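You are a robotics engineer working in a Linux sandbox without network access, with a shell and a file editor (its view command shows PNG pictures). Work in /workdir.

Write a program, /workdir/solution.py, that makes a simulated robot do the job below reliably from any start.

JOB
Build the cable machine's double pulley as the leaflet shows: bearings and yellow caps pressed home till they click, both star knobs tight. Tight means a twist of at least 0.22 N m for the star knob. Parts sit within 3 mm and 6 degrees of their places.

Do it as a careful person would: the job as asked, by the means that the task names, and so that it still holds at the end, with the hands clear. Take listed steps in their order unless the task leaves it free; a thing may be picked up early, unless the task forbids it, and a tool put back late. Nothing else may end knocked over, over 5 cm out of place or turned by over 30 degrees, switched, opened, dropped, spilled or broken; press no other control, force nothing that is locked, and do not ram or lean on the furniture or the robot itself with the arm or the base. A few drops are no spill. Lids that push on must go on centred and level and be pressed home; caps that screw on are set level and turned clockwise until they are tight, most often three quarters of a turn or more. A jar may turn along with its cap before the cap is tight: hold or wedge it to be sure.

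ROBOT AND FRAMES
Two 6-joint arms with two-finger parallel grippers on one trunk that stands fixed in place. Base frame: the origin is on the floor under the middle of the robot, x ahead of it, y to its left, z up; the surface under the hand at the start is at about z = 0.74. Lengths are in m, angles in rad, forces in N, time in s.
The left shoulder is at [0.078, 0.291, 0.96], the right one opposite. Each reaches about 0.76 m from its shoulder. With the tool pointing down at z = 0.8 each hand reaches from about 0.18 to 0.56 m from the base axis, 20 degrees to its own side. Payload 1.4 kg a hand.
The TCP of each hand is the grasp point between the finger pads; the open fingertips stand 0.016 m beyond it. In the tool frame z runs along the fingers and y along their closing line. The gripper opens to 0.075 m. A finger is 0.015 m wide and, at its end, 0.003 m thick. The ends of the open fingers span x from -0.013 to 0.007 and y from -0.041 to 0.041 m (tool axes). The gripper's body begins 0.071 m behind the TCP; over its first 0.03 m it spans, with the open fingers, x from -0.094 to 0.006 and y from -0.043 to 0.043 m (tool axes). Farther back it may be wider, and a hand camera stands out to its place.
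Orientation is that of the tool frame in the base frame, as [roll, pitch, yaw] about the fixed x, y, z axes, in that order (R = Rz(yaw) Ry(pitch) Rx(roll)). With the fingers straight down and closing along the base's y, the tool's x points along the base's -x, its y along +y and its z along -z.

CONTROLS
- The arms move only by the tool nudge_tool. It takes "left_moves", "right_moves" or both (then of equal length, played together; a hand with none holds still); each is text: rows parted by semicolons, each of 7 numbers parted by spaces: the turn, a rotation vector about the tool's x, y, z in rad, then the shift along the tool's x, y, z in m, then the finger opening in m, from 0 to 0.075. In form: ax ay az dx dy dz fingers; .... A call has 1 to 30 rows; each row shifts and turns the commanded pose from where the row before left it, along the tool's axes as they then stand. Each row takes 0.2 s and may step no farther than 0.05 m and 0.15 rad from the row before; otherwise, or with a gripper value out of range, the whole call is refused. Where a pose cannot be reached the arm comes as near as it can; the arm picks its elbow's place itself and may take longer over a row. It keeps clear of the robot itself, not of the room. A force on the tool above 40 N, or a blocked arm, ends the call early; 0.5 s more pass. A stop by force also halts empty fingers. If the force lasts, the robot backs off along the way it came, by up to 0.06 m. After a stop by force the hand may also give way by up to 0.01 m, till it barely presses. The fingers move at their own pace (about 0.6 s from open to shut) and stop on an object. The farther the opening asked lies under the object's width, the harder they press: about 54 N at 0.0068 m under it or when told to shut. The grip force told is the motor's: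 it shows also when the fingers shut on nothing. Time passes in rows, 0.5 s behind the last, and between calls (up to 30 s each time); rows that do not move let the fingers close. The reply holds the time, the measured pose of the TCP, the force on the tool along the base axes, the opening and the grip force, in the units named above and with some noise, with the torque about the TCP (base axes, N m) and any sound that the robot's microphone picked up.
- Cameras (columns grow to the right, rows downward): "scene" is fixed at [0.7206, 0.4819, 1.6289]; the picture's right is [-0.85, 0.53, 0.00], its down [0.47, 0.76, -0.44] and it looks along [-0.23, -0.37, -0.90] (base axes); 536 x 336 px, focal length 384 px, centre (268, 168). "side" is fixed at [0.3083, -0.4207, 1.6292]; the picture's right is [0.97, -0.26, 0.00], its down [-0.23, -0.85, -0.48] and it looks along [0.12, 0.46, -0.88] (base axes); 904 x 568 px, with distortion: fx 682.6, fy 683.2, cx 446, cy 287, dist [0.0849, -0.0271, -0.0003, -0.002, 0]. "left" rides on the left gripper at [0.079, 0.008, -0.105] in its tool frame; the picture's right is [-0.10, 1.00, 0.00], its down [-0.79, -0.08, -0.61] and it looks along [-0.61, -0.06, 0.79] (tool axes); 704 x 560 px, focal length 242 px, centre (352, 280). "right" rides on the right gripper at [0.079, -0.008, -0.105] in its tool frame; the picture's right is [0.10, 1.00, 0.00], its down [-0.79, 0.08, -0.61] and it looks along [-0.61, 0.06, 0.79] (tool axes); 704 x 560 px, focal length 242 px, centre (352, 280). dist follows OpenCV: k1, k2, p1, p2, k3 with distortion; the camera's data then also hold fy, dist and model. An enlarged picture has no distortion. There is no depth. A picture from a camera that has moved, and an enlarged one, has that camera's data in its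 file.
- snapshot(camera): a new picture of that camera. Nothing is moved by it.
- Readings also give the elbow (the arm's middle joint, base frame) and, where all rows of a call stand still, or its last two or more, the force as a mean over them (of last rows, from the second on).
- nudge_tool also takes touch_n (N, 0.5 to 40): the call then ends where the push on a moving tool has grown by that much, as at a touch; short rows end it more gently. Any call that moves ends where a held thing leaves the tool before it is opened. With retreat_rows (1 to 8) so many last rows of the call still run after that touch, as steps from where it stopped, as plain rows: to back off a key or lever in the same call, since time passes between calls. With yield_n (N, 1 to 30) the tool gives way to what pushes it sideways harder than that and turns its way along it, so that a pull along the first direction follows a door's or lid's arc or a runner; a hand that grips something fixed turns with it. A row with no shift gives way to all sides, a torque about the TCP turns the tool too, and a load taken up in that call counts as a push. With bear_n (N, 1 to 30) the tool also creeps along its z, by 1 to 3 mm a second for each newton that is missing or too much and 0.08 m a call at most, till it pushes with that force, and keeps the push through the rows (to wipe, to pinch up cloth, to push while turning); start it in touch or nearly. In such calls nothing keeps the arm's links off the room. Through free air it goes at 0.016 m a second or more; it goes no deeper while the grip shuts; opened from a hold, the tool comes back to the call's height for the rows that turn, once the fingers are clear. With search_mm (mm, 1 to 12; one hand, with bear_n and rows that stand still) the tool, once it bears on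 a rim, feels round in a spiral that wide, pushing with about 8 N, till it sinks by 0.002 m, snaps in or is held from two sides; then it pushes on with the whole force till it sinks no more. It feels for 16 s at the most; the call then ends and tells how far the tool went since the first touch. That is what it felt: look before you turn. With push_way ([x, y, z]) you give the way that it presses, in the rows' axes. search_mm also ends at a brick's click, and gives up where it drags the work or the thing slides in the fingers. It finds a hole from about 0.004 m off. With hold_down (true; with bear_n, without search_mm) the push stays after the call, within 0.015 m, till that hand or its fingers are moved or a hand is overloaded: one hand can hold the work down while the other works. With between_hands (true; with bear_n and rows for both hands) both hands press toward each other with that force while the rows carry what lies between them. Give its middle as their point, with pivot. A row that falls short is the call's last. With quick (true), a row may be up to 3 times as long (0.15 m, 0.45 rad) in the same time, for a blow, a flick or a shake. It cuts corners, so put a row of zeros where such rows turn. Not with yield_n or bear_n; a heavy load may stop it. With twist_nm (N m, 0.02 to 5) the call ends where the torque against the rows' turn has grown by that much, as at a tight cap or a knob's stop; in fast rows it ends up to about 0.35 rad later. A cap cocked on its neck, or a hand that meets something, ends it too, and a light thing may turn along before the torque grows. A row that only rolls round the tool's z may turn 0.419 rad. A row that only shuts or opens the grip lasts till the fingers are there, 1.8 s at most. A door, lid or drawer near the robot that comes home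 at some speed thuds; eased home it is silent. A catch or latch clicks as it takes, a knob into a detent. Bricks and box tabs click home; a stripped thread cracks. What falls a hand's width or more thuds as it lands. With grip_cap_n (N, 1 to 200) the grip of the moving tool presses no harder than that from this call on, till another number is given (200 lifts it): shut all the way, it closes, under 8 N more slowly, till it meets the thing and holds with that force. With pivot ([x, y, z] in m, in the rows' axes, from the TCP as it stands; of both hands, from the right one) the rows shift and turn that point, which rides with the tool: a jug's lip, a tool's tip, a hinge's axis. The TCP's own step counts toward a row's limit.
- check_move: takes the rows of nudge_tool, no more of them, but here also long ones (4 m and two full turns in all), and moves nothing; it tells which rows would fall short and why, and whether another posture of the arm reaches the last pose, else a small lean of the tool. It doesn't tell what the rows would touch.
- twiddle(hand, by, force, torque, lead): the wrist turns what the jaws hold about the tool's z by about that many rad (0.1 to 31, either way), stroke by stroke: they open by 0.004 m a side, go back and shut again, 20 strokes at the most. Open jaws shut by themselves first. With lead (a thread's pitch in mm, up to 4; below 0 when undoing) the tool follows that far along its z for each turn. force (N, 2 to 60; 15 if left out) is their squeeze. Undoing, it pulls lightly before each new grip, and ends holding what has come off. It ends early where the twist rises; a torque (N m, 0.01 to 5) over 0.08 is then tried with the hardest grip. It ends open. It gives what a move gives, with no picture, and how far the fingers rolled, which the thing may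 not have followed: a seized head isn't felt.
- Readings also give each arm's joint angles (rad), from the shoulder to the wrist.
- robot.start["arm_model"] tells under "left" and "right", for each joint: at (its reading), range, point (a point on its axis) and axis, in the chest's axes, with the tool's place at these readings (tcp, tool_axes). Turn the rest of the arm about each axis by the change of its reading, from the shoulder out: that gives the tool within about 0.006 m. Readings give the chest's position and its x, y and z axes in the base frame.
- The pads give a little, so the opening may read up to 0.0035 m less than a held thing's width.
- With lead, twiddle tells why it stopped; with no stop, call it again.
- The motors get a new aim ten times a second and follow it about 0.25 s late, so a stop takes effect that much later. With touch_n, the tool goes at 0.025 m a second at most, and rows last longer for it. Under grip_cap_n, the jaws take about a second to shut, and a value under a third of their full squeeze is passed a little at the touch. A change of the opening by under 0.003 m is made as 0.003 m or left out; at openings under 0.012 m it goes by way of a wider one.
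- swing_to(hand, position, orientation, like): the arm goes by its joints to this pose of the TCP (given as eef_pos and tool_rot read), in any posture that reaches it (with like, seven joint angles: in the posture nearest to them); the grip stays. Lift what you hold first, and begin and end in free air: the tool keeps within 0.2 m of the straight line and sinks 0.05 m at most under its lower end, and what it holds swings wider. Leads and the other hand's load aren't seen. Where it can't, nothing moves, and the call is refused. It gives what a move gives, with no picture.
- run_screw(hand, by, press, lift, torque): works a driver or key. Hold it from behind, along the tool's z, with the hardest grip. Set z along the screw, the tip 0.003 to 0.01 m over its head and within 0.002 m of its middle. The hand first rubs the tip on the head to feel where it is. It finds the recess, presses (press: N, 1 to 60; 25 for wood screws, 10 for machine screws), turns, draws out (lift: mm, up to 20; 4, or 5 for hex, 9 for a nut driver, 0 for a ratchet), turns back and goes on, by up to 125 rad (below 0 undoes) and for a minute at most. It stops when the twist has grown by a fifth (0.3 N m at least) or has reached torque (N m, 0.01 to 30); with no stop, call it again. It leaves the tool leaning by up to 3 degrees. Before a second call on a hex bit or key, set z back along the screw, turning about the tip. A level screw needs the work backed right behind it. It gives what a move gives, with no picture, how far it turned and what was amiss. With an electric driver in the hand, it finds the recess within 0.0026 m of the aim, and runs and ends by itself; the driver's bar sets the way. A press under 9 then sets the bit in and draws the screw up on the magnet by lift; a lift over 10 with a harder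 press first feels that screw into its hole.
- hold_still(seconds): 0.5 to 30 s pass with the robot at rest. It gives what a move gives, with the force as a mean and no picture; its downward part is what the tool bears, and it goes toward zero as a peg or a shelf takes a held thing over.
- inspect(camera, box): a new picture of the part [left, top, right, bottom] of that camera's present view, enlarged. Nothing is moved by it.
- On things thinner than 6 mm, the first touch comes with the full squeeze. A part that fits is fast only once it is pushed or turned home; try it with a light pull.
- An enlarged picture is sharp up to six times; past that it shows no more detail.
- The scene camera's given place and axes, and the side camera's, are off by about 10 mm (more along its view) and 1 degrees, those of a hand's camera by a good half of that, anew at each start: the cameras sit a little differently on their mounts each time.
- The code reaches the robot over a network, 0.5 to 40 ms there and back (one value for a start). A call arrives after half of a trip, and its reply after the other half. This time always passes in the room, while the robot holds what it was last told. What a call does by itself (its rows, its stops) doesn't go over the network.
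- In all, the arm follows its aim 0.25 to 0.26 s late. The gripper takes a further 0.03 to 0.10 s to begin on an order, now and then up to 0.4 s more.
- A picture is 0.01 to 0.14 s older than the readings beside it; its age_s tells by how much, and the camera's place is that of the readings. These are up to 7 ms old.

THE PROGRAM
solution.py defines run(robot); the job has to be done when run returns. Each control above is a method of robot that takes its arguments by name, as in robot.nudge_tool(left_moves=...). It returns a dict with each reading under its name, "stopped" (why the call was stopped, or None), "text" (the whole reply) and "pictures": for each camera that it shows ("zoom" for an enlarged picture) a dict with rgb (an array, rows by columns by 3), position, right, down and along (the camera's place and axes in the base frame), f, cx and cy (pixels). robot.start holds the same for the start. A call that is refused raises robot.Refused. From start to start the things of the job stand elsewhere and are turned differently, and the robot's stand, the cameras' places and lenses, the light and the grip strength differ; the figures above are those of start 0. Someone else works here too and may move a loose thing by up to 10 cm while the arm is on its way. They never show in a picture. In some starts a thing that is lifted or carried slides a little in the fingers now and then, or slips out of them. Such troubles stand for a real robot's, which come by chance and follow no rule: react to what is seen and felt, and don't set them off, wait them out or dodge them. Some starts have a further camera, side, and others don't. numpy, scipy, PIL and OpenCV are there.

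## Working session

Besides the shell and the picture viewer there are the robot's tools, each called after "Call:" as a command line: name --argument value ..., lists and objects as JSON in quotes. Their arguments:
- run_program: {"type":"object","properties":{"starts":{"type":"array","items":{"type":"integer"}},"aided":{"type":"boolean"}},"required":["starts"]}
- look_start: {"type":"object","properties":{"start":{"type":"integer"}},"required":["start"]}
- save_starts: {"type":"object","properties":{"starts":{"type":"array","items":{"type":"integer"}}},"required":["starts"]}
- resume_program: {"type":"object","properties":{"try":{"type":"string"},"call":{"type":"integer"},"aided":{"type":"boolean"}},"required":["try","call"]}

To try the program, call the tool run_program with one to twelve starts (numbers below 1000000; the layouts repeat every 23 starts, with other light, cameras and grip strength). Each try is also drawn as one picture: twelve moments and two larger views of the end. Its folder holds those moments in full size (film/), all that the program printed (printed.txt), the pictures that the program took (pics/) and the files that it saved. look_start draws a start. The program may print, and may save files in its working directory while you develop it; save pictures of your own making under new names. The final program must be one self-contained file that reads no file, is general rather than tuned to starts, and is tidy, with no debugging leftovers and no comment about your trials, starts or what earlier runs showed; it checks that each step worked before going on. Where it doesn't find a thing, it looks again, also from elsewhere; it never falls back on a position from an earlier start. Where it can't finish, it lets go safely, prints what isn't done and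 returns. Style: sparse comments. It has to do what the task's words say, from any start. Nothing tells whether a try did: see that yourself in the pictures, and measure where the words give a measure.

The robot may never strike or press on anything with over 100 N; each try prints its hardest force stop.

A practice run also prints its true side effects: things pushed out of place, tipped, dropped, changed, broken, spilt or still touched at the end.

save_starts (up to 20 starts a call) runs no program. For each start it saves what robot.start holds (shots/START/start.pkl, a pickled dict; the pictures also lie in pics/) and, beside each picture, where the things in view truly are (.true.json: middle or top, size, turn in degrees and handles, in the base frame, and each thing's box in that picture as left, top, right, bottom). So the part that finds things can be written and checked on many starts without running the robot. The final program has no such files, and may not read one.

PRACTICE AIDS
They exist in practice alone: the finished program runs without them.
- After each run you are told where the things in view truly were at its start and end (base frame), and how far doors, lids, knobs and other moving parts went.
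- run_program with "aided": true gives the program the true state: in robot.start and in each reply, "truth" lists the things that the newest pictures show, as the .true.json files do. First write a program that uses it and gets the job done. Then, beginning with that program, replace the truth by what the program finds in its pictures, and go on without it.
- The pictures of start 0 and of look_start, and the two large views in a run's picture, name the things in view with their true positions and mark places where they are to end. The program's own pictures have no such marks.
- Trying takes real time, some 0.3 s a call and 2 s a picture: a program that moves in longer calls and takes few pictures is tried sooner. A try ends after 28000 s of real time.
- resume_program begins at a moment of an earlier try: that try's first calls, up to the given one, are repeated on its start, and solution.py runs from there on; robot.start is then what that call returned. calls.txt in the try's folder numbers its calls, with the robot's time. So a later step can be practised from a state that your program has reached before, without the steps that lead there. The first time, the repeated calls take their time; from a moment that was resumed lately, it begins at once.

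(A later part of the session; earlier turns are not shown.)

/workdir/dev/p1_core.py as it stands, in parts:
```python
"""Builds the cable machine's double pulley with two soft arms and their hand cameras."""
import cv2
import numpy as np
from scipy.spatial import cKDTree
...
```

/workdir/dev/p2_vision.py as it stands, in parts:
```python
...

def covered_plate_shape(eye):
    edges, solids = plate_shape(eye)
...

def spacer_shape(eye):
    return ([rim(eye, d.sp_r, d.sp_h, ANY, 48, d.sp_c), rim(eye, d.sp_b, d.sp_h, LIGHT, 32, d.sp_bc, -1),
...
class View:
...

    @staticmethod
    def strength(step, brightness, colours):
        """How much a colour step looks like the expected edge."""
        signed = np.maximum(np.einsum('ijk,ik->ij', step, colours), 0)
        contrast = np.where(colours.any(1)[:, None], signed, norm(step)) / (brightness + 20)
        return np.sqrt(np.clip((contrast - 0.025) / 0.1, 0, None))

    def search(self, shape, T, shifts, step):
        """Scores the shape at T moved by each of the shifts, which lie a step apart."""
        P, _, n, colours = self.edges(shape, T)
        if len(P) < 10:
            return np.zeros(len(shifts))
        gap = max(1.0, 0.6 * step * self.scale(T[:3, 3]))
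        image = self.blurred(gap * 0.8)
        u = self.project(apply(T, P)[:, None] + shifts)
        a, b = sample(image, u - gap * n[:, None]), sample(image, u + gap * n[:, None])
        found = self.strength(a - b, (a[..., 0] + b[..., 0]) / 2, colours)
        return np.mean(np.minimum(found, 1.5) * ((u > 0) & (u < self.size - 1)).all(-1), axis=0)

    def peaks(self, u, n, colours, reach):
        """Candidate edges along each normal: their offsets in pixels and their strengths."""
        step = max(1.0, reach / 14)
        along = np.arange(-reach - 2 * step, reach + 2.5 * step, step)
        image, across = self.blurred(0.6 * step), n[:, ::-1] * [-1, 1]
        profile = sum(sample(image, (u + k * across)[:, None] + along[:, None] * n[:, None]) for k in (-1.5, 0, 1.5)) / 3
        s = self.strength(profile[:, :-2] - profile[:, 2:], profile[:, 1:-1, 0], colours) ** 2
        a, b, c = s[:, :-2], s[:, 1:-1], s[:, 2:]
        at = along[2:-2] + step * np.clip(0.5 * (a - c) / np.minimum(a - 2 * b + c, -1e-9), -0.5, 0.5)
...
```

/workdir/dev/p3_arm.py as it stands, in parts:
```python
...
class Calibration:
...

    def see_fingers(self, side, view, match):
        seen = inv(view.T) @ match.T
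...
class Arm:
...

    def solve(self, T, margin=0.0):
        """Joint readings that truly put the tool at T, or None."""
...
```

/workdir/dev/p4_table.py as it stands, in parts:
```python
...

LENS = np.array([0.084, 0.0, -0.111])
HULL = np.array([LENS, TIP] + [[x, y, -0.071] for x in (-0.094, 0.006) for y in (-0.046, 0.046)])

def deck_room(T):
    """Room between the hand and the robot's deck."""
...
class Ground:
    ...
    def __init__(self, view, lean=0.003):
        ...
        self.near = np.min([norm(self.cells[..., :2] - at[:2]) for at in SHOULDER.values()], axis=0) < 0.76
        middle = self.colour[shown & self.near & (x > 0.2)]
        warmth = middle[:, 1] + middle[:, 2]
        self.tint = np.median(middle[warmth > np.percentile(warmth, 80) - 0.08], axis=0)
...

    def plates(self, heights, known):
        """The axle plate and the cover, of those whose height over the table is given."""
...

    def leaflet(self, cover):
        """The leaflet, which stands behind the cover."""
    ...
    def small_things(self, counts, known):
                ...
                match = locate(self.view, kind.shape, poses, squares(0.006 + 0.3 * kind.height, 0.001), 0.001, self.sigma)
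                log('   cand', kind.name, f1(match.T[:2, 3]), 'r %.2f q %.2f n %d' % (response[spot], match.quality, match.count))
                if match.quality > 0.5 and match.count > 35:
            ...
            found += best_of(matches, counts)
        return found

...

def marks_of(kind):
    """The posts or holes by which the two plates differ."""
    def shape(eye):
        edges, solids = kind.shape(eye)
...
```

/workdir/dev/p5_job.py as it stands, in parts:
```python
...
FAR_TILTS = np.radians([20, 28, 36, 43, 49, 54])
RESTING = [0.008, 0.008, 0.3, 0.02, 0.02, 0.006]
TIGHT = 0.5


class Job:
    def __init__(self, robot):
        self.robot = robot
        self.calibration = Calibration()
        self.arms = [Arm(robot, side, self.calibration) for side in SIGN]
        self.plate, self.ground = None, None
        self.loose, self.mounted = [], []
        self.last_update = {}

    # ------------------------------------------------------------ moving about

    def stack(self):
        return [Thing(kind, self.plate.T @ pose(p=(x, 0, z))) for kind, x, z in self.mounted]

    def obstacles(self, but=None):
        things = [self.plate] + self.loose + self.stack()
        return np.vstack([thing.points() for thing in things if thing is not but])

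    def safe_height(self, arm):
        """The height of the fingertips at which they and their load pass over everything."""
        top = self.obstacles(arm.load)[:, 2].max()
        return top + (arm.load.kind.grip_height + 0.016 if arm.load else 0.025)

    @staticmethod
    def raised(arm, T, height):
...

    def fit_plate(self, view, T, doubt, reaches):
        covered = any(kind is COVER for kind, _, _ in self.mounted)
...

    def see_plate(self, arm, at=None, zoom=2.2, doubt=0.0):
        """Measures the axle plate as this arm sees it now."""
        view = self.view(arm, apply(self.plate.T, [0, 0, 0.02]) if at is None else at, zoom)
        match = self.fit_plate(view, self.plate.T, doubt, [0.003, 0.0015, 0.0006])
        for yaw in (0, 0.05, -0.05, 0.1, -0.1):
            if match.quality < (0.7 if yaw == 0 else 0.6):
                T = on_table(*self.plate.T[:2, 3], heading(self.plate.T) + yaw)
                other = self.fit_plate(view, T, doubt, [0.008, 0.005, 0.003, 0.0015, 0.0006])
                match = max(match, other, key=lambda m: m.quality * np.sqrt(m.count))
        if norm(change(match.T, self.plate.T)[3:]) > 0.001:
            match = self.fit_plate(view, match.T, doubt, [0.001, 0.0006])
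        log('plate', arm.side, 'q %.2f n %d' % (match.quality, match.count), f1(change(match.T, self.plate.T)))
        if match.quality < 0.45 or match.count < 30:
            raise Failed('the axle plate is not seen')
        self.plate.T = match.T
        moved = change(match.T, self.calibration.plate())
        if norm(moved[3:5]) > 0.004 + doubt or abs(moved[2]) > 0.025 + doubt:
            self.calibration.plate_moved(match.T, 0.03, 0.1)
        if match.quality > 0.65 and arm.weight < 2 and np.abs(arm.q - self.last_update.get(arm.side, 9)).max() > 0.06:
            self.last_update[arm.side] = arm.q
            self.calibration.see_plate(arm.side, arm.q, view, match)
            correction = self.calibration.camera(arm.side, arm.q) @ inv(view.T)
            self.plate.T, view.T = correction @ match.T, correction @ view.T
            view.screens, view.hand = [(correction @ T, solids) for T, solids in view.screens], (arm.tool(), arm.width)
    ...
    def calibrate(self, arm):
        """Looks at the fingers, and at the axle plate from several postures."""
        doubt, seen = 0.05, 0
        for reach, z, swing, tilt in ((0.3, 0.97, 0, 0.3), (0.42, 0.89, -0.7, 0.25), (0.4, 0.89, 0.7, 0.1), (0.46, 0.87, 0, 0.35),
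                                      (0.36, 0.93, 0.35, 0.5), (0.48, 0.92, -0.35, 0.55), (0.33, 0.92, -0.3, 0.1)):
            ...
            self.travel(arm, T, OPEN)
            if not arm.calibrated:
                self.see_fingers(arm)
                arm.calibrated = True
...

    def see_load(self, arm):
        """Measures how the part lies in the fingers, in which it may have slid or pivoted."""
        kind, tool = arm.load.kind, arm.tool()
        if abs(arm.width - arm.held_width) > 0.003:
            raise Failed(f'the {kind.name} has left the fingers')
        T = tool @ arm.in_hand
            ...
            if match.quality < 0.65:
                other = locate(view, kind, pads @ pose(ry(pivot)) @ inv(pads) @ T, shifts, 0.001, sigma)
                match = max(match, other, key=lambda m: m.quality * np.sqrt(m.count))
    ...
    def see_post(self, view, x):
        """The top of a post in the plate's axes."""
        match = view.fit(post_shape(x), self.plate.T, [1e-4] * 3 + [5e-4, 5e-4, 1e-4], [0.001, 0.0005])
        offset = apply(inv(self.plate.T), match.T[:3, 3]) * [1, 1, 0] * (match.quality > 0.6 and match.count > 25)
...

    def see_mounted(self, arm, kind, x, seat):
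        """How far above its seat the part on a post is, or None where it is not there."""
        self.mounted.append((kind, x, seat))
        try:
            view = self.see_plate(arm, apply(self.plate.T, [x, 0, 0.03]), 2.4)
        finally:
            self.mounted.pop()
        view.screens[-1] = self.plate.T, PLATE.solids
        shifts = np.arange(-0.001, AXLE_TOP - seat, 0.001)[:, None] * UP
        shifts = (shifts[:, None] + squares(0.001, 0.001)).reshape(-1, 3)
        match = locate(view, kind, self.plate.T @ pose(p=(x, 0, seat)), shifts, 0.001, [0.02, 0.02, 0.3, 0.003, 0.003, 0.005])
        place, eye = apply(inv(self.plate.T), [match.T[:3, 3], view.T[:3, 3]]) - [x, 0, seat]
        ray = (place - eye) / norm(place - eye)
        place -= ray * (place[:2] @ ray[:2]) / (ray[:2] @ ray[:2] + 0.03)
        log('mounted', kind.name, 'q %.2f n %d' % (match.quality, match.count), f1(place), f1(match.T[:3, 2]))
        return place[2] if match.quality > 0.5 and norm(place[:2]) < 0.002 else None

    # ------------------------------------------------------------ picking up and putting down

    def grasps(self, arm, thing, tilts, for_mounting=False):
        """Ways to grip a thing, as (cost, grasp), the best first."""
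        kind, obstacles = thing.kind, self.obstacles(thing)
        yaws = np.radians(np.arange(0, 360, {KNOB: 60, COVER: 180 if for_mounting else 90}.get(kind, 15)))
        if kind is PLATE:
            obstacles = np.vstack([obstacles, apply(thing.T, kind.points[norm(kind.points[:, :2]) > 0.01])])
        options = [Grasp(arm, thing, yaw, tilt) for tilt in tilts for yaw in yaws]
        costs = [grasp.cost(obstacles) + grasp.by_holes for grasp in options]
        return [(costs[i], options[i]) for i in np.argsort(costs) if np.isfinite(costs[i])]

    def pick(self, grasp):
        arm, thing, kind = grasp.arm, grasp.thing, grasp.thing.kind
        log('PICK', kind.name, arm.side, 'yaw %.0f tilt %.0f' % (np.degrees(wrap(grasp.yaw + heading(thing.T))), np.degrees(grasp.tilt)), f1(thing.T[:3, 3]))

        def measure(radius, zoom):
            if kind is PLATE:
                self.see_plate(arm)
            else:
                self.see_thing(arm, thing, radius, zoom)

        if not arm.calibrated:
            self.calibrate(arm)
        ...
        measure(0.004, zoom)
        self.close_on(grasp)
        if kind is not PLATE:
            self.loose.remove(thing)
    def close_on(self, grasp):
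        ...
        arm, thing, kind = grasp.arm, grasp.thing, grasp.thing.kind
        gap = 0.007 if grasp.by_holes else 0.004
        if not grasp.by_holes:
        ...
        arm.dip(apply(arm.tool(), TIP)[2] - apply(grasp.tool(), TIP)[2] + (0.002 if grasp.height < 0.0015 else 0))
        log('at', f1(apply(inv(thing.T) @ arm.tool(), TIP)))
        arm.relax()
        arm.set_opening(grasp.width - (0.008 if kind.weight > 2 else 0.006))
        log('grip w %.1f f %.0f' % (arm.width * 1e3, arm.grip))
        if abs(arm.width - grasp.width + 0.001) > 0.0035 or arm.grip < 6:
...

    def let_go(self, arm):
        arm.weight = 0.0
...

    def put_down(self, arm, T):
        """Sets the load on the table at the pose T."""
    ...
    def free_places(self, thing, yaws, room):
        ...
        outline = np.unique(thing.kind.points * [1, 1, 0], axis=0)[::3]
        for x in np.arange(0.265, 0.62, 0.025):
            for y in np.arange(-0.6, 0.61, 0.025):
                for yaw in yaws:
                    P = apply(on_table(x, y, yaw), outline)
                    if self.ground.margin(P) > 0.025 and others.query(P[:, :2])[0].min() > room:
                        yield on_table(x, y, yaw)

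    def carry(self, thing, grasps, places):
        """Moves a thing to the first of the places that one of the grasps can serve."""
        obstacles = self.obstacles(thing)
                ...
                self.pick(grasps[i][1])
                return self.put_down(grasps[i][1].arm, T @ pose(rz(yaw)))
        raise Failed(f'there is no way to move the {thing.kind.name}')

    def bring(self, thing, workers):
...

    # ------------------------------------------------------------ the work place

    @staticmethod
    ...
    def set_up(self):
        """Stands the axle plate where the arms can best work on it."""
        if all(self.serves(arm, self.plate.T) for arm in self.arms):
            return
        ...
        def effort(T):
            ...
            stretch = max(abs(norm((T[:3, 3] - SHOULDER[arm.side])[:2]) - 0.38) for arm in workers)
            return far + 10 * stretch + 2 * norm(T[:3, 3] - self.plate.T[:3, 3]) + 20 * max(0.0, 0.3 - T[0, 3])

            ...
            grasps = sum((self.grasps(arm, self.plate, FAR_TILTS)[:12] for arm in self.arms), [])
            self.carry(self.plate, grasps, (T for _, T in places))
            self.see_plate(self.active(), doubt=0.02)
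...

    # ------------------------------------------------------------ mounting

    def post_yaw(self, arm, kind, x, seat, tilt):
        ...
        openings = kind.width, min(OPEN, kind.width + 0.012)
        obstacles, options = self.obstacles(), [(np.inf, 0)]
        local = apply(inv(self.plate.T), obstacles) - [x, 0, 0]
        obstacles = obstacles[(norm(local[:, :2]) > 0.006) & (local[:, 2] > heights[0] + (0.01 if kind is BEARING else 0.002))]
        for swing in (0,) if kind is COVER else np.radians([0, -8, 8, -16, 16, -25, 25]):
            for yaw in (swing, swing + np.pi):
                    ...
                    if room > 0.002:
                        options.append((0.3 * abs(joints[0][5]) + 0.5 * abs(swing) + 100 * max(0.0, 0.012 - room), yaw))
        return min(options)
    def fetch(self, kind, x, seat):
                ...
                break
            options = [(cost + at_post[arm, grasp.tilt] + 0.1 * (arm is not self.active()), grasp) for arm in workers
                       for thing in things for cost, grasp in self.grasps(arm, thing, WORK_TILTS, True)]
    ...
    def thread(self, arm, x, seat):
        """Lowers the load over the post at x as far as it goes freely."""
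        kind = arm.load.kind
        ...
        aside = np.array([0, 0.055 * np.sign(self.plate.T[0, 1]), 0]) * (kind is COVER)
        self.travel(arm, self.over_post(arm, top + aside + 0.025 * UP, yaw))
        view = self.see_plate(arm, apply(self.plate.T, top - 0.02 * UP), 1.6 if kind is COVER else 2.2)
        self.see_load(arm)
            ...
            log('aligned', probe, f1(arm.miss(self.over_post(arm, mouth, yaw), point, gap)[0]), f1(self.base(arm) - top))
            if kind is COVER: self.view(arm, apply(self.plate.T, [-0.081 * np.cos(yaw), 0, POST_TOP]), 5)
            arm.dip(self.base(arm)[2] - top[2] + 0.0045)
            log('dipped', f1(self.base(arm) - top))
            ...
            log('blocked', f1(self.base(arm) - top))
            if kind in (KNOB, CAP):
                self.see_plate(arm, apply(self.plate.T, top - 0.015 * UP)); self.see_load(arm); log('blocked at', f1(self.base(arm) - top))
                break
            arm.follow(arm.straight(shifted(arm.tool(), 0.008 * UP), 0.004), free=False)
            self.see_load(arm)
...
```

View /workdir/pics/m.png

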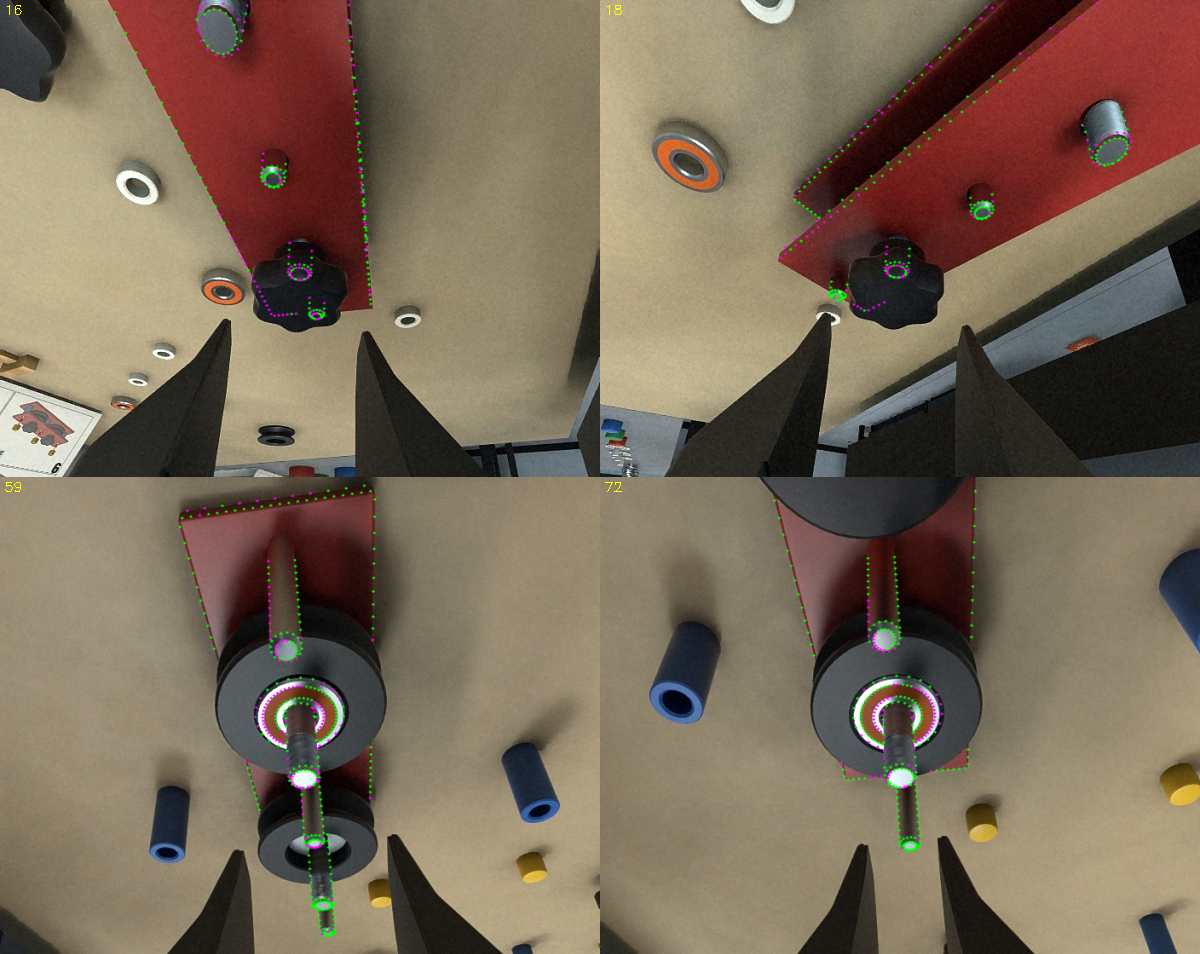

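```bash
cd /workdir/dev; cp p5_job.py old_p5.txt; python3 - <<'E'
from ed import *
f='p2_vision.py'
between(f,"def covered_plate_shape","def spacer_shape","")
f='p4_table.py'
sub(f,'''LENS = np.array''','''def assembly(mounted, hiding=()):
    """The axle plate's shape with the parts on it; those on top add their edges, the hiding ones never."""
    def shape(eye):
        edges, solids = plate_shape(eye)
        for part in (*mounted, *hiding):
            back = inv(part.T)
            solids += [lambda P, margin, back=back, contains=contains: contains(apply(back, P), margin) for contains in part.kind.solids]
            if part in mounted and part.kind in (COVER, KNOB, CAP):
                E = np.vstack(part.kind.shape(apply(back, eye))[0][:None if part.kind is not COVER else -5])
                edges.append(np.c_[apply(part.T, E[:, :3]), E[:, 3:6] @ back[:3, :3], E[:, 6:9] @ back[:3, :3], E[:, 9:]])
        return edges, solids
    return shape


LENS = np.array''')
sub(f,'''def deck_room(T):''','''def off_deck(P):
    """How far a place on the table is from the robot's deck."""
    return np.maximum(P[..., 0] - 0.2, np.abs(P[..., 1]) - 0.44)


def deck_room(T):''')
sub(f,'''        middle = self.colour[shown & self.near & (x > 0.2)]
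''','''        self.near &= off_deck(self.cells) > 0.01
        middle = self.colour[shown & self.near]
''')
between(f,"    def plates(self","    def leaflet(self",'''    def slabs(self, shape, height, red_height, known, like=0.0):
        """Good fits of a plate's shape at the red patches, with headings near a given one."""
        def slab_at(yaw):
            c, s = np.cos(yaw), np.sin(yaw)
            return lambda x, y: np.maximum(np.abs(c * x + s * y) - HALF_LENGTH, np.abs(c * y - s * x) - HALF_WIDTH)

        yaws, matches = like + np.radians(np.arange(-90, 90, 6)), []
        responses = np.array([self.response((0, 1, 0), slab_at(yaw), 0.125) for yaw in yaws])
        for spot in self.best_spots(responses.max(0), 0.1, 0.03, known)[:4]:
            T = on_table(*self.view.along_ray(self.cells[spot], red_height)[:2], yaws[responses[:, spot[0], spot[1]].argmax()], height)
            match = locate(self.view, shape, turned(T, 0.11, 0.025), squares(0.026, 0.002), 0.002, self.sigma)
            log('   slab', f1(match.T[:2, 3]), 'r %.2f q %.2f n %d' % (responses.max(0)[spot], match.quality, match.count))
            if match.quality > 0.45 and match.count > 60:
                matches.append(Match(on_table(*match.T[:2, 3], heading(match.T), height), quality=match.quality))
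        return matches

''')
between(f,"                log('   cand'","        return found",'''                if match.quality > 0.4: log('   cand', kind.name, f1(match.T[:2, 3]), 'r %.2f q %.2f n %d' % (response[spot], match.quality, match.count))
                if match.quality > 0.42 and match.count > 35:
                    matches.append((match.quality + min(0.6, response[spot]),
                                    Thing(kind, on_table(*match.T[:2, 3], heading(match.T) if kind is KNOB else 0))))
            for score, thing in sorted(matches, key=lambda entry: -entry[0]):
                alike = [other for other in known + found if other.kind is kind]
                if (score > 0.8 and sum(other.kind is kind for other in found) < counts[kind]
                        and all(norm(other.T[:2, 3] - thing.T[:2, 3]) > (0.015 if other in found else 0.03) for other in alike)):
                    found.append(thing)
''')
between(f,"\n\ndef marks_of",None,"")

f='p5_job.py'
between(f,"RESTING = ","    def safe_height",'''RESTING = [0.008, 0.008, 0.3, 0.02, 0.02, 0.006]
TIGHT, PITCH, LOBE = 0.38, 1.5 * MM, np.pi / 3


class Job:
    def __init__(self, robot):
        self.robot = robot
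        self.calibration = Calibration()
        self.arms = [Arm(robot, side, self.calibration) for side in SIGN]
        self.scene = told_pose(robot.start['pictures']['scene'])
        self.plate, self.ground, self.last_update = None, None, {}
        self.loose, self.fixtures, self.misses = [], [], []
        # The finished parts and the one that is on its post but not yet home, in the plate's axes.
        self.mounted, self.fresh = [], []
        self.threading, self.clicks = False, 0

    # ------------------------------------------------------------ moving about

    def stack(self):
        """The axle plate and the parts on it."""
        if not self.plate:
            return []
        return [self.plate] + [Thing(part.kind, self.plate.T @ part.T) for part in self.mounted + self.fresh]

    def obstacles(self, but=None):
        return np.vstack([thing.points() for thing in self.stack() + self.loose + self.fixtures if thing is not but])

''')
between(f,"        top = self.obstacles(arm.load)","\n    @staticmethod\n    def raised",'''        top = max([thing.points()[:, 2].max() for thing in self.stack() + self.loose if thing is not arm.load], default=TABLE + 0.06)
        return top + (arm.load.kind.grip_height + 0.016 if arm.load else 0.025)
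''')
between(f,"    @staticmethod\n    def parking","    def see_fingers",'''    @staticmethod
    def lookout(arm, azimuth=0.9):
        """A pose high over the table; as a rule, out to the arm's own side."""
        azimuth *= SIGN[arm.side]
        return pose(facing(azimuth, 0.2), SHOULDER[arm.side] + rz(azimuth) @ [0.3, 0, 0.04])

    def parked(self, arm):
        return norm(arm.tool()[:3, 3] - self.lookout(arm)[:3, 3]) < 0.05

    def park(self, arm):
        if not self.parked(arm):
            self.cross(arm, self.lookout(arm))

    # ------------------------------------------------------------ looking

    @staticmethod
    def view(arm, at, zoom):
        view = arm.look(at, zoom)
        if arm.load:
            view.screens.append((arm.tool() @ arm.in_hand, arm.load.kind.solids))
        return view

    def screen(self):
        """The axle plate with its finished parts, as something that hides other things."""
        return self.plate.T, assembly(self.mounted)(UP)[1]

''')
between(f,"    def fit_plate","        self.plate.T = match.T",'''    def see_plate(self, arm, at=None, zoom=2.2, doubt=0.0):
        """Measures the axle plate as this arm sees it now."""
        view = self.view(arm, apply(self.plate.T, [0, 0, 0.02]) if at is None else at, zoom)
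        shape, shifts = assembly(self.mounted, self.fresh), squares(0.02 + 0.3 * doubt, 0.002)

        def fit(T, reaches):
            sigma = [0.006 + doubt] * 2 + [0.1] + [0.02] * 2 + [0.004 + 0.2 * doubt]
            return view.fit(shape, T, sigma, reaches, on_table(*T[:2, 3], heading(T)))

        match = fit(self.plate.T, [0.003, 0.0015, 0.0006])
        for yaw in sorted(np.arange(-6, 7) * 0.05, key=abs):
            if match.quality < (0.7 if yaw == 0 else 0.63):
                T = on_table(*self.plate.T[:2, 3], heading(self.plate.T) + yaw)
                other = fit(shifted(T, shifts[view.search(shape, T, shifts, 0.002).argmax()]), [0.008, 0.005, 0.003, 0.0015, 0.0006])
                match = max(match, other, key=lambda m: m.quality * np.sqrt(m.count))
        moved = change(match.T, self.plate.T)
        if norm(moved[3:]) > 0.001:
            match = fit(match.T, [0.001, 0.0006])
        log('plate', arm.side, 'q %.2f n %d' % (match.quality, match.count), f1(change(match.T, self.plate.T)))
        surprise = norm(moved[3:]) > 0.008 + doubt or abs(moved[2]) > 0.05 + doubt
        if match.quality < (0.6 if surprise else 0.45) or match.count < 30:
            raise Failed('the axle plate is not seen')
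''')
between(f,'''        """Looks at the fingers, and at''',"        for reach, z, swing",'''        """Looks at the axle plate: the first time from several postures, and at the fingers too."""
        doubt, seen, looks = 0.05, 0, 1 if arm.calibrated else 4
''')
between(f,"            if not arm.calibrated:\n                self.see_fingers","    def see_load",'''            if not (arm.calibrated or seen):
                self.see_fingers(arm)
            distance = norm(self.plate.T[:3, 3] - self.calibration.camera(arm.side, arm.q)[:3, 3])
            try:
                self.see_plate(arm, None, np.clip(8 * distance, 1.5, 4), doubt)
            except Failed:
                continue
            doubt, seen = 0.02, seen + 1
            if seen == looks:
                break
        if seen < looks / 2:
            raise Failed(f'the {arm.side} camera does not find the axle plate')
        arm.calibrated = True

    def see_thing(self, arm, thing, radius, zoom):
        """Measures a loose part near where it is believed to be."""
        kind = thing.kind
        view = self.view(arm, apply(thing.T, [0, 0, kind.height / 2]), zoom)
        view.screens.append(self.screen())
        step, sigma = 0.002 if kind.radius > 0.02 else 0.001, [0.04] * 2 + RESTING[2:] if kind is COVER else RESTING
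        match = locate(view, kind.shape, kind.poses(thing.T), squares(radius, step), step, sigma)
        for height in (0, BLOCKS.height / 2, BLOCKS.height):
            if kind is COVER and match.quality < 0.7:
                T = on_table(*thing.T[:2, 3], heading(thing.T), height)
                match = max(match, locate(view, kind.shape, kind.poses(T), squares(0.03, step), step, sigma), key=lambda m: m.quality)
        log('thing', kind.name, 'q %.2f n %d' % (match.quality, match.count), f1(change(match.T, thing.T)), f1(match.T[:3, 3]))
        if match.quality < 0.55:
            self.misses.append(thing)
            raise Failed(f'the {kind.name} is not where it was')
        thing.T = match.T

''')
sub(f,"        if abs(arm.width - arm.held_width) > 0.003:\n","        if not arm.holds():\n")
sub(f,"locate(view, kind, pads @ pose(ry(pivot)) @ inv(pads) @ T, shifts","locate(view, kind.shape, kind.poses(pads @ pose(ry(pivot)) @ inv(pads) @ T), shifts")
sub(f,"        match = view.fit(post_shape(x)","        view.screens.append((self.plate.T, self.screen()[1][len(PLATE.solids):]))\n        match = view.fit(post_shape(x)")
between(f,"    def see_mounted","    # ------------------------------------------------------------ picking up",'''    def see_mounted(self, arm, kind, x, seat):
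        """How far above its seat the part on a post is, or None where it is not there."""
        self.fresh = self.fresh or [Thing(kind, pose(p=(x, 0, seat)))]
        T = self.plate.T @ self.fresh[0].T
        distance = norm(T[:3, 3] - self.calibration.camera(arm.side, arm.q)[:3, 3])
        view = self.see_plate(arm, apply(self.plate.T, [x, 0, 0.035]), 1.5 if kind is COVER else np.clip(13 * distance, 1.5, 2.4))
        view.screens.append(self.screen())
        shifts = np.arange(-0.001, AXLE_TOP - seat, 0.001)[:, None] * UP
        shifts = (shifts[:, None] + squares(0.001, 0.001)).reshape(-1, 3)
        T = self.plate.T @ pose(self.fresh[0].T[:3, :3], (x, 0, seat))
        match = locate(view, kind.shape, kind.poses(T), shifts, 0.001, [0.02, 0.02, 0.3, 0.003, 0.003, 0.005])
        place, eye = apply(inv(self.plate.T), [match.T[:3, 3], view.T[:3, 3]]) - [x, 0, seat]
        ray = (place - eye) / norm(place - eye)
        place -= ray * (place[:2] @ ray[:2]) / (ray[:2] @ ray[:2] + 0.03)
        log('mounted', kind.name, 'q %.2f n %d' % (match.quality, match.count), f1(place), f1(match.T[:3, 2]))
        if match.quality < 0.42 or norm(place[:2]) > 0.0025 or place[2] < -0.003:
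            self.fresh = []
            return None
        self.fresh = [Thing(kind, pose(rz(heading(inv(self.plate.T) @ match.T) * (kind is KNOB)), (x, 0, seat + place[2])))]
        return place[2]

    def height_on_post(self, arm, kind, x, seat):
        proud = self.see_mounted(arm, kind, x, seat)
        if proud is None:
            raise Failed(f'the {kind.name} is not on its post')
        return proud

    # ------------------------------------------------------------ finding the parts

    def views(self):
        """The scene camera's view, then the hand cameras' from high up, the most promising first."""
        for arm in self.arms:
            self.park(arm)
        yield panorama(self.robot, 'scene', self.scene, 3)
        middle = np.mean([thing.T[:3, 3] for thing in self.stack()[:1] + self.loose] or [[0.5, 0, TABLE]], axis=0)
        lookouts = [(arm, self.lookout(arm, azimuth)) for arm in self.arms for azimuth in (-0.6, 0.1, 0.8, 1.5)]
        lookouts.sort(key=lambda lookout: norm(apply(lookout[1], [-0.15, 0, 0.2]) - middle))
        for arm, T in lookouts[:5]:
            if self.plate and not arm.calibrated:
                self.calibrate(arm)
            self.travel(arm, T, OPEN)
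            view = panorama(self.robot, arm.side, self.calibration.camera(arm.side, arm.q), 2)
            view.hand = arm.tool(), arm.width
            yield view

    def find_plate(self, view, lean):
        """Finds the axle plate, looks at it closely, and corrects the view's place by it."""
        before = self.plate.T if self.plate else None
        covered = any(part.kind is COVER for part in self.mounted + self.fresh)
        matches = Ground(view, lean).slabs(assembly(self.mounted, self.fresh), 0, COVER_SEAT if covered else PLATE_TOP,
                                           self.fixtures, heading(before) if self.plate else 0)
        if matches:
            seen = max(matches, key=lambda m: m.quality - (norm(m.T[:3, 3] - before[:3, 3]) if self.plate else 0)).T
            self.plate = Thing(PLATE, seen)
        if self.plate:
            self.calibration.plate_moved(self.plate.T, 0.03, 0.1)
            self.calibrate(min(self.arms, key=lambda arm: norm(self.plate.T[:3, 3] - SHOULDER[arm.side]) - 0.1 * arm.calibrated))
        if matches:
            view.T[:2, 3] += self.plate.T[:2, 3] - seen[:2, 3]

    def survey(self):
        """Finds the axle plate and the parts that are still to be mounted."""
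        wanted = Counter(kind for kind, _, _ in STEPS[len(self.mounted + self.fresh):])
        self.loose = []
        for number, view in enumerate(self.views()):
            lean = 0.015 if number else 0.003
            if not (number and self.plate):
                self.find_plate(view, lean)
            ground = Ground(view, lean)
            missing = wanted - Counter(thing.kind for thing in self.loose)
            if missing[COVER] and self.plate:
                height = 0 if any(thing.kind is BLOCKS for thing in self.fixtures) else BLOCKS.height
                matches = ground.slabs(cover_shape, height, height + COVER.height, self.stack())
                if matches:
                    self.loose.append(Thing(COVER, max(matches, key=lambda m: m.quality).T))
                    self.fixtures = self.fixtures or ground.leaflet(self.loose[-1])
            leaflet = [thing for thing in self.fixtures if thing.kind is LEAFLET]
            self.loose += ground.small_things(missing, self.stack() + self.loose + leaflet + self.misses)
            if not self.ground:
                self.ground = ground
                ground.mark_out(self.stack() + self.loose)
            log('SURVEY', number, {k.name: n for k, n in (wanted - Counter(thing.kind for thing in self.loose)).items()})
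            if self.plate and len(self.loose) == sum(wanted.values()):
                return
        self.misses = []
        if not self.plate:
            raise Failed('the axle plate is not found')

''')
between(f,"        self.close_on(grasp)\n        if kind is not PLATE","        gap = 0.007 if",'''        self.straddle(grasp)
        self.grip(grasp)
        if kind is not PLATE:
            self.loose.remove(thing)
        if kind is COVER and not any(other.kind is BLOCKS for other in self.fixtures):
            self.fixtures.append(Thing(BLOCKS, on_table(*thing.T[:2, 3], heading(thing.T))))

    def straddle(self, grasp):
        """Lowers the open fingers from just over a thing round it."""
        arm = grasp.arm
''')
between(f,"        log('at', f1(","        log('grip w",'''
    @staticmethod
    def grip(grasp):
        arm, thing, kind = grasp.arm, grasp.thing, grasp.thing.kind
        log('at', f1(apply(inv(thing.T) @ arm.tool(), TIP)))
        arm.relax()
        arm.set_opening(grasp.width - (0.008 if kind.weight > 2 else 0.006))
''')
between(f,"    def let_go","    def put_down",'''    @staticmethod
    def let_go(arm, gap=0.012):
        arm.weight = 0.0
        arm.relax()
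        arm.set_opening(min(OPEN, arm.width + gap))
        arm.load = None

''')
sub(f,'''        for x in np.arange(0.265, 0.62, 0.025):
            for y in np.arange(-0.6, 0.61, 0.025):
                for yaw in yaws:
                    P = apply(on_table(x, y, yaw), outline)
                    if self.ground.margin(P) > 0.025 and others.query(P[:, :2])[0].min() > room:
                        yield on_table(x, y, yaw)
''','''        for x in np.arange(-0.01, 0.62, 0.025):
            for y in np.arange(-0.8, 0.81, 0.025):
                for yaw in yaws if off_deck(np.array([x, y])) > 0.06 else ():
                    P = apply(on_table(x, y, yaw), outline)
                    if self.ground.margin(P) > 0.025 and others.query(P[:, :2])[0].min() > room:
                        yield on_table(x, y, yaw)
''')
sub(f,'''    # ------------------------------------------------------------ the work place
''','''    def set_aside(self, arm):
        """Puts the load down on a free place nearby."""
        self.lift(arm)
        held, obstacles = arm.tool() @ arm.in_hand, self.obstacles(arm.load)
        places = self.free_places(arm.load, heading(held) + np.radians([0, -30, 30, -60, 60]), 0.03)
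        for T in sorted(places, key=lambda T: norm(change(T, held) * [0, 0, 0.1, 1, 1, 0])):
            goal = T @ inv(arm.in_hand)
            if all(arm.solve(shifted(goal, h * UP), 0.1) is not None for h in (0, 0.1)) and clearance(goal, arm.width + 0.012, obstacles) > 0.012:
                return self.put_down(arm, T)
        raise Failed(f'there is no place for the {arm.load.kind.name}')

    def free_hands(self):
        """Lets go of whatever is held, safely, and lifts the hands clear."""
        for arm in self.arms:
            if arm.load and not arm.holds():
                arm.load, arm.weight = None, 0.0
            if arm.load and self.fresh:
                self.let_go(arm)
            elif arm.load:
                self.set_aside(arm)
            self.lift(arm)

    # ------------------------------------------------------------ the work place
''')
sub(f,"        if all(self.serves(arm, self.plate.T) for arm in self.arms):","        if self.mounted or self.threading or all(self.serves(arm, self.plate.T) for arm in self.arms):")
sub(f,"20 * max(0.0, 0.3 - T[0, 3])","20 * max(0.0, 0.1 - off_deck(T[:3, 3]))")
between(f,"            self.carry(self.plate, grasps","    # ------------------------------------------------------------ mounting",'''            self.see_plate(self.carry(self.plate, grasps, (T for _, T in places)), doubt=0.02)

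''')
sub(f,'''                return self.put_down(grasps[i][1].arm, T @ pose(rz(yaw)))
''','''                self.put_down(grasps[i][1].arm, T @ pose(rz(yaw)))
                return grasps[i][1].arm
''')
sub(f,'''can serve."""''','''can serve; gives the arm that did it."""''')
sub(f,"0.1 * (arm is not self.active())","0.1 * self.parked(arm)")
sub(f,"np.radians([0, -8, 8, -16, 16, -25, 25]):","np.radians([0, -8, 8, -16, 16, -25, 25, -40, 40, -55, 55, -70, 70, 90]):")
sub(f,"0.3 * abs(joints[0][5]) + 0.5 * abs(swing) + 100","0.3 * abs(joints[0][5]) + 0.5 * abs(swing) + (abs(swing) > 0.5) + 100")
sub(f,"        obstacles, options = self.obstacles(), [(np.inf, 0)]\n","        obstacles, options = self.obstacles(), [(np.inf, 0)]\n")
sub(f,"(norm(local[:, :2]) > 0.006) &","(norm(local[:, :2]) > (kind.radius + 0.001 if self.fresh else 0.006)) &")
sub(f,"        self.travel(arm, self.over_post(arm, top + aside + 0.025 * UP, yaw))\n","        self.threading = True\n        self.travel(arm, self.over_post(arm, top + aside + 0.025 * UP, yaw))\n")
sub(f,'''            if kind is COVER: self.view(arm, apply(self.plate.T, [-0.081 * np.cos(yaw), 0, POST_TOP]), 5)
''','')
sub(f,'''            if kind in (KNOB, CAP):
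                self.see_plate(arm, apply(self.plate.T, top - 0.015 * UP)); self.see_load(arm); log('blocked at', f1(self.base(arm) - top))
                break
''','''            if kind is CAP: self.see_plate(arm, apply(self.plate.T, top - 0.015 * UP)); self.see_load(arm); log('blocked at', f1(self.base(arm) - top))
''')
sub(f,'''Lowers the load over the post at x as far as it goes freely.''','''Lowers the load over the post at x; gives the hand's heading.''')
between(f,"        while True:\n            height = self.base",None,'''        self.fresh = [Thing(kind, pose(p=(x, 0, seat)))]
        self.sink(arm, top, seat, yaw)
        return yaw

    def sink(self, arm, top, seat, yaw):
        """Slides the load down its post as far as it goes freely, and leaves it there."""
        kind = arm.load.kind
        while True:
            height = self.base(arm)[2]
            goal = max(seat - 0.002, height - (0.007 if kind in (KNOB, CAP) or height > top[2] - 0.008 else 0.02))
            arm.follow(arm.straight(self.over_post(arm, [*top[:2], goal], yaw), 0.005), free=False)
            log('sunk', f1(self.base(arm) - [*top[:2], seat]), arm.wrench[3:])
            if kind not in (KNOB, CAP) and seat + 0.005 < self.base(arm)[2] > height - 0.002:
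                arm.feel(0.005, 0.016, 0.04 * (kind is COVER))
                log('felt', f1(self.base(arm) - [*top[:2], seat]), arm.wrench[3:])
            if self.base(arm)[2] < seat + 0.0015 or self.base(arm)[2] > height - 0.002:
                break
        self.calibration.plate_moved(self.plate.T, 0.002, 0.02)
        self.let_go(arm)
        self.lift(arm)

    def hover(self, kind, x, seat):
        """Brings an empty hand over a post; gives the arm and its heading."""
        options = [(*self.post_yaw(arm, kind, x, seat, WORK_TILTS[0]), arm) for arm in self.arms]
        cost, yaw, arm = min(options, key=lambda option: option[0] + 0.3 * self.parked(option[2]))
        if cost == np.inf:
            raise Failed(f'no arm reaches the post of the {kind.name}')
        if not arm.calibrated:
            self.calibrate(arm)
        self.travel(arm, gripping(apply(self.plate.T, [x, 0, 0.09]), heading(self.plate.T) + yaw, WORK_TILTS[0]), min(OPEN, kind.width + 0.012))
        return arm, yaw

    def push_down(self, arm, x, seat, yaw):
        """Takes hold of a part that is stuck on its post and works it down."""
        part = self.stack()[-1]
        grasp = Grasp(arm, part, yaw, WORK_TILTS[0])
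        arm.follow(arm.straight(grasp.tool(grasp.over)), grasp.gape)
        self.straddle(grasp)
        self.grip(grasp)
        self.sink(arm, np.array([x, 0, AXLE_TOP]), seat, yaw)

    def clicked(self):
        return sum(arm.clicks for arm in self.arms) > self.clicks

    def press(self, arm, x, yaw):
        """Presses the part on a post down with the fingertips till it clicks."""
        part = self.fresh[0]
        top = part.T[2, 3] + part.kind.height

        def at(height):
            return gripping(apply(self.plate.T, [x, 0, height]), heading(self.plate.T) + yaw, WORK_TILTS[0], 0)

        arm.follow(arm.straight(at(max(top + 0.01, AXLE_TOP + 0.005))), 0.019 if part.kind is BEARING else 0.0)
        self.see_plate(arm, apply(self.plate.T, [x, 0, 0.04]))
        if part.kind is BEARING:
            arm.trim(at(AXLE_TOP + 0.005), TIP, 0, (1.5 * MM, 4 * MM, 1))
        arm.follow(arm.straight(arm.tool(arm.poised(at(top), 0.004)), 0.008))
        arm.trim(at(top), TIP, 0.004, (0.7 * MM, 2 * MM, 1))
        arm.dip(apply(arm.tool(), TIP)[2] - apply(at(top), TIP)[2] + 0.002)
        try:
            for force in (8, 15, 21, 26, 30, 33):
                arm.bear(force)
                log('press', force, f1(apply(inv(self.plate.T) @ arm.tool(), TIP) - [x, 0, top]), arm.wrench[3:], self.clicked())
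                if self.clicked():
                    break
        except Stopped:
            pass
        arm.relax()
        self.lift(arm)

    # ------------------------------------------------------------ tightening the knobs

    def best_stroke(self, x):
        """The arm and tilt with the widest range of headings round the axle at x, and that range."""
        place = apply(self.plate.T, [x, 0, 0.044 + KNOB.grip_height])
        obstacles = self.obstacles()
        obstacles = obstacles[(obstacles[:, 2] > TABLE + 0.06) & (norm(obstacles[:, :2] - place[:2]) > 0.03)]
        options = []
        for arm in self.arms:
            for tilt in np.radians([6, 12, 20, 27]):
                low = None
                for yaw in bearing_from(arm.side, place) + np.radians(np.arange(-120, 121, 5)):
                    poses = [gripping(place + h * UP, yaw, tilt) for h in (0, 0.04)]
                    if all(arm.solve(T, 0.1) is not None and clearance(T, 0.056, obstacles) > 0.005 for T in poses):
                        low = yaw if low is None else low
                        options.append((min(yaw - low, 3.3) - 0.4 * self.parked(arm) - 0.1 * abs(ik(arm.side, poses[0])[5]), arm, tilt, low, yaw))
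                    else:
                        low = None
        _, arm, tilt, low, high = max(options, key=lambda option: option[0], default=(0, None, 0, 0, 0))
        if high - low < LOBE + 0.1:
            raise Failed('no arm can turn the star knob')
        return arm, tilt, low, high

    def twist(self, arm, x, angle, force):
        """Turns the knob in the hand clockwise about its axle while bearing on it."""
        axle, T = pose(p=apply(self.plate.T, [x, 0, 0])), arm.tool()
        path = [arm.need(axle @ pose(rz(-a)) @ inv(axle) @ T) for a in np.linspace(0, angle, 3 + int(angle / 0.085))[1:]]
        aims = [aim + arm.effort(q, -force * UP) for aim, q in zip(arm.leading(path)[0], path)]
        arm.play(aims + [aims[-1]] * 2)
        return -change(arm.tool(), T)[2]

    def screw(self, x, seat):
        """Turns the knob on the axle at x down, stroke by stroke, till it is tight; gives the arm."""
        arm, tilt, low, high = self.best_stroke(x)
        log('SCREW', arm.side, np.degrees([tilt, low, high]))
        if not arm.calibrated:
            self.calibrate(arm)
        torques, twist, snug, now = [], 0.0, 0.0, None
        for _ in range(70):
            knob = self.stack()[-1]
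            start = high - (high - heading(knob.T)) % LOBE
            grasp = Grasp(arm, knob, start - heading(knob.T), tilt)
            if now is None:
                self.travel(arm, grasp.tool(grasp.over + 0.005), 0.056)
            else:
                arm.follow([arm.need(gripping(knob.T[:3, 3] + UP * (grasp.height + MM), yaw, tilt))
                            for yaw in np.linspace(now, start, 3 + int(abs(start - now) / 0.12))[1:]])
            proud = self.height_on_post(arm, KNOB, x, seat)
            knob.T = self.stack()[-1].T
            grasp.yaw = start - heading(knob.T) - wrap(start - heading(knob.T), LOBE)
            if now is None:
                self.straddle(grasp)
            else:
                arm.trim(grasp.tool(MM), TIP, 0, (0.8 * MM, 2 * MM, 1))
            self.grip(grasp)
            now = start
            while now > low + 0.05 and twist < TIGHT and snug < 0.8:
                angle, force = (0.08, 18) if twist > 0.1 else (0.2, 12) if proud < 1.5 * MM else (0.6, 4)
                angle = min(angle, now - low)
                turned = self.twist(arm, x, angle, force)
                now, proud = now - turned, proud - PITCH * turned / (2 * np.pi)
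                torques.append(arm.wrench[2])
                twist = torques[-1] - min(0.2, np.median(torques))
                snug = (snug + angle) * (twist > 0.1)
                log('  twist %.3f of %.3f: %.2f' % (turned, angle, twist), arm.wrench, f1(self.base(arm) - [x, 0, seat]))
            self.let_go(arm, 0.018)
            left = arm.tool() @ arm.in_hand
            self.plate.T = shifted(self.plate.T, (left[:3, 3] - apply(self.plate.T, [x, 0, 0])) * [1, 1, 0])
            self.calibration.plate_moved(self.plate.T, 0.003, 0.03)
            self.fresh = [Thing(KNOB, pose(rz(heading(left) - heading(self.plate.T)), (x, 0, seat + max(0.0, proud))))]
            if twist >= TIGHT or snug >= 0.8:
                break
        self.lift(arm)
        if twist < 0.75 * TIGHT or self.height_on_post(arm, KNOB, x, seat) > 1.5 * MM:
            raise Failed('the star knob is not tight')

    # ------------------------------------------------------------ the steps

    def mount(self, kind, x, seat):
        """Does one step of the leaflet, or the rest of it."""
        proud = None
        if self.threading:
            arm, yaw = self.hover(kind, x, seat)
            proud = self.see_mounted(arm, kind, x, seat)
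        if proud is None:
            self.threading = False
            arm = self.fetch(kind, x, seat)
            yaw = self.thread(arm, x, seat)
            proud = self.height_on_post(arm, kind, x, seat)
        if kind is KNOB:
            self.screw(x, seat)
        elif kind in (BEARING, CAP):
            for _ in range(2):
                if not self.clicked():
                    self.press(arm, x, yaw)
                    proud = self.height_on_post(arm, kind, x, seat)
            if proud > (2 * MM if self.clicked() else 0.7 * MM):
                self.clicks = sum(arm.clicks for arm in self.arms)
                raise Failed(f'the {kind.name} has not clicked home')
        elif proud > 3 * MM:
            self.push_down(arm, x, seat, yaw)
            if self.height_on_post(arm, kind, x, seat) > 3 * MM:
                raise Failed(f'the {kind.name} is stuck on its post')
        self.mounted.append(Thing(kind, pose(self.fresh[0].T[:3, :3], (x, 0, seat))))
        self.fresh, self.threading, self.clicks = [], False, sum(arm.clicks for arm in self.arms)

    def build(self):
        self.free_hands()
        self.survey()
        self.set_up()
        for step in STEPS[len(self.mounted):]:
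            checkpoint(self)
            self.mount(*step)

    def finish(self):
        self.free_hands()
        for arm in self.arms:
            self.park(arm)


def work(job, robot):
    setbacks = Counter()
    while len(job.mounted) < len(STEPS) and setbacks[len(job.mounted)] < 6:
        try:
            job.build()
        except (Failed, robot.Refused) as reason:
            log('FAILED', reason, [f.name for f in traceback.extract_tb(reason.__traceback__)][2:])
            setbacks[len(job.mounted)] += 1
    try:
        job.finish()
    except (Failed, robot.Refused) as reason:
        print('The hands are not parked:', reason)
    left = Counter(kind.name for kind, _, _ in STEPS[len(job.mounted):])
    print('Not mounted: ' + ', '.join(f'{n} x {name}' for name, n in left.items()) if left else 'The double pulley is built.')
''')
sub(f,"till it is tight; gives the arm.","till it is tight.")
sub('p1_core.py','import cv2\n','from collections import Counter\n\nimport cv2\n')
sub('p3_arm.py','''    def solve(self''','''    def holds(self):
        return abs(self.width - self.held_width) < 0.003

    def solve(self''')
E
cat > e6.py <<'E'
RESUME=[]
STEP_SET={}
def run(robot):
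  robot=Counting(robot)
  try:
    sel=STEP_SET.get(round(robot.start['left_eef_pos'][0],2))
    if sel: STEPS[:]=[STEPS[i] for i in sel]
    if RESUME:
        job=restore(robot,RESUME)
        try:
            for step in STEPS[len(job.mounted):]: checkpoint(job);job.mount(*step)
        except Failed as e: log('FAILED',e)
    else: job=Job(robot)
    work(job,robot)
    log('END',len(job.mounted),'sim %.0f real %.0f cpu %.0f' % (robot.time, time.time() - T0, time.process_time()))
  except Exception:
    log('CRASH',traceback.format_exc()[-1200:]);print('CRASH')
  finally: dump()
E
python3 - <<'E'
import pickle
for s in range(12):
    S=pickle.load(open(f'/workdir/shots/{s}/start.pkl','rb'));print(s,S['left_eef_pos'],S['pictures']['scene']['position'])
E
./mk.sh hooks.py e6.py; python3 -m pyflakes ../solution.py 2>/dev/null | head
```

```text
0 [0.2971, 0.1527, 1.0157] [0.7206 0.4819 1.6289]
1 [0.2343, 0.4937, 1.0105] [0.2611 0.171  1.8651]
2 [0.3459, 0.1955, 0.9568] [ 0.2073 -0.1573  1.8286]
3 [0.2634, 0.4639, 0.9968] [0.1902 0.3288 1.786 ]
4 [0.3037, 0.1344, 1.0184] [ 0.6631 -0.139   1.7165]
5 [0.1885, 0.6213, 0.9562] [ 0.347  -0.1596  1.8764]
6 [0.2702, 0.449, 0.9847] [0.1126 0.2497 1.7428]
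7 [0.3092, 0.1193, 1.0051] [ 0.5312 -0.2258  1.7921]
8 [0.2881, 0.4252, 0.9816] [ 0.7864 -0.5869  1.4792]
9 [0.2683, 0.5782, 0.9578] [0.1956 0.0938 1.8653]
10 [0.21, 0.5113, 1.0185] [0.2428 0.1494 1.8665]
11 [0.2801, 0.4262, 0.9995] [ 0.0797 -0.6817  1.4704]
1906 ../solution.py
```

```bash
cd /workdir/dev; python3 - <<'E'
from ed import *
sub('e6.py',"    if sel: STEPS[:]=[STEPS[i] for i in sel]\n","""    if sel:
        STEPS[:]=[STEPS[i] for i in sel]+[s for i,s in enumerate(STEPS) if i not in sel]
        _m=Job.mount
        def m(s,*a):
            if len(s.mounted)>=len(sel): s.finish();raise KeyError('enough')
            _m(s,*a)
        Job.mount=m
""")
sub('e6.py',"STEP_SET={}","STEP_SET={.35:[14,15,16],.31:[8,10,11,12,13,14]}")
E
./mk.sh hooks.py e6.py; cat > t4.py <<'E'
from lib import *
import traceback
exec(open('t3.py').read().split('runs=')[0].replace('from lib import *',''))
VERB[0]=1
class R:
    start=pickle.load(open('/workdir/shots/%s/start.pkl'%sys.argv[1][-1],'rb'))
job=Job(R);job.views=lambda: iter([load(sys.argv[1])]);job.calibrate=lambda a:None
t=time.time();job.survey();print(time.time()-t,[(t.kind.name,f1(t.T[:2,3])) for t in job.loose+job.fixtures])
job.plate.T=on_table(.35,0,-1.57);job.loose=[t for t in job.loose if norm(t.T[:2,3]-[.35,0])>.12]
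for x in AXLES: 
    a,*r=job.best_stroke(x);print(a.side,np.degrees(r),time.time()-t)
print(len(list(job.free_places(job.plate,np.radians(np.arange(0,180,15)),.022))),time.time()-t)
job.mounted=[Thing(k,pose(p=(x,0,z))) for k,x,z in STEPS];e,s=assembly(job.mounted)(np.array([.1,.1,.3]));print(np.vstack(e).shape,len(s))
E
python3 t4.py 012_start5 | grep -v cand
```

```text
1912 ../solution.py
   slab [550.0 469.2] r 0.72 q 0.33 n 150
   slab [363.1 346.5] r 0.60 q 0.69 n 318
   slab [721.1 454.3] r 0.35 q 0.34 n 153
   slab [657.1 502.6] r 0.15 q 0.26 n 119
   slab [546.3 464.9] r 0.72 q 0.49 n 129
   slab [705.9 463.2] r 0.35 q 0.28 n 74
   slab [648.1 503.8] r 0.15 q 0.32 n 84
   slab [626.6 525.8] r 0.14 q 0.29 n 78
   leaflet [2.0 -20.7 1508.1 43.6 73.6 -13.3] q 0.80 n 96
SURVEY 0 {'spacer': 2}
15.41516661643982 [('cover plate', '[546.3 464.9]'), ('sheave', '[229.3 569.0]'), ('sheave', '[456.7 596.7]'), ('sleeve', '[485.8 59.0]'), ('sleeve', '[656.4 314.8]'), ('sleeve', '[687.9 292.3]'), ('cap', '[615.3 154.6]'), ('cap', '[615.5 78.1]'), ('cap', '[649.2 102.1]'), ('star knob', '[530.4 367.8]'), ('star knob', '[368.0 114.4]'), ('bearing', '[240.5 339.2]'), ('bearing', '[510.9 294.1]'), ('spacer', '[567.6 272.5]'), ('spacer', '[452.3 744.8]'), ('leaflet', '[589.9 538.5]')]
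left [   6.     -151.7714   38.2286] 15.63483214378357
right [  6.     -68.2351 121.7649] 15.855879783630371
1322 16.46483826637268
(1266, 12) 26
```

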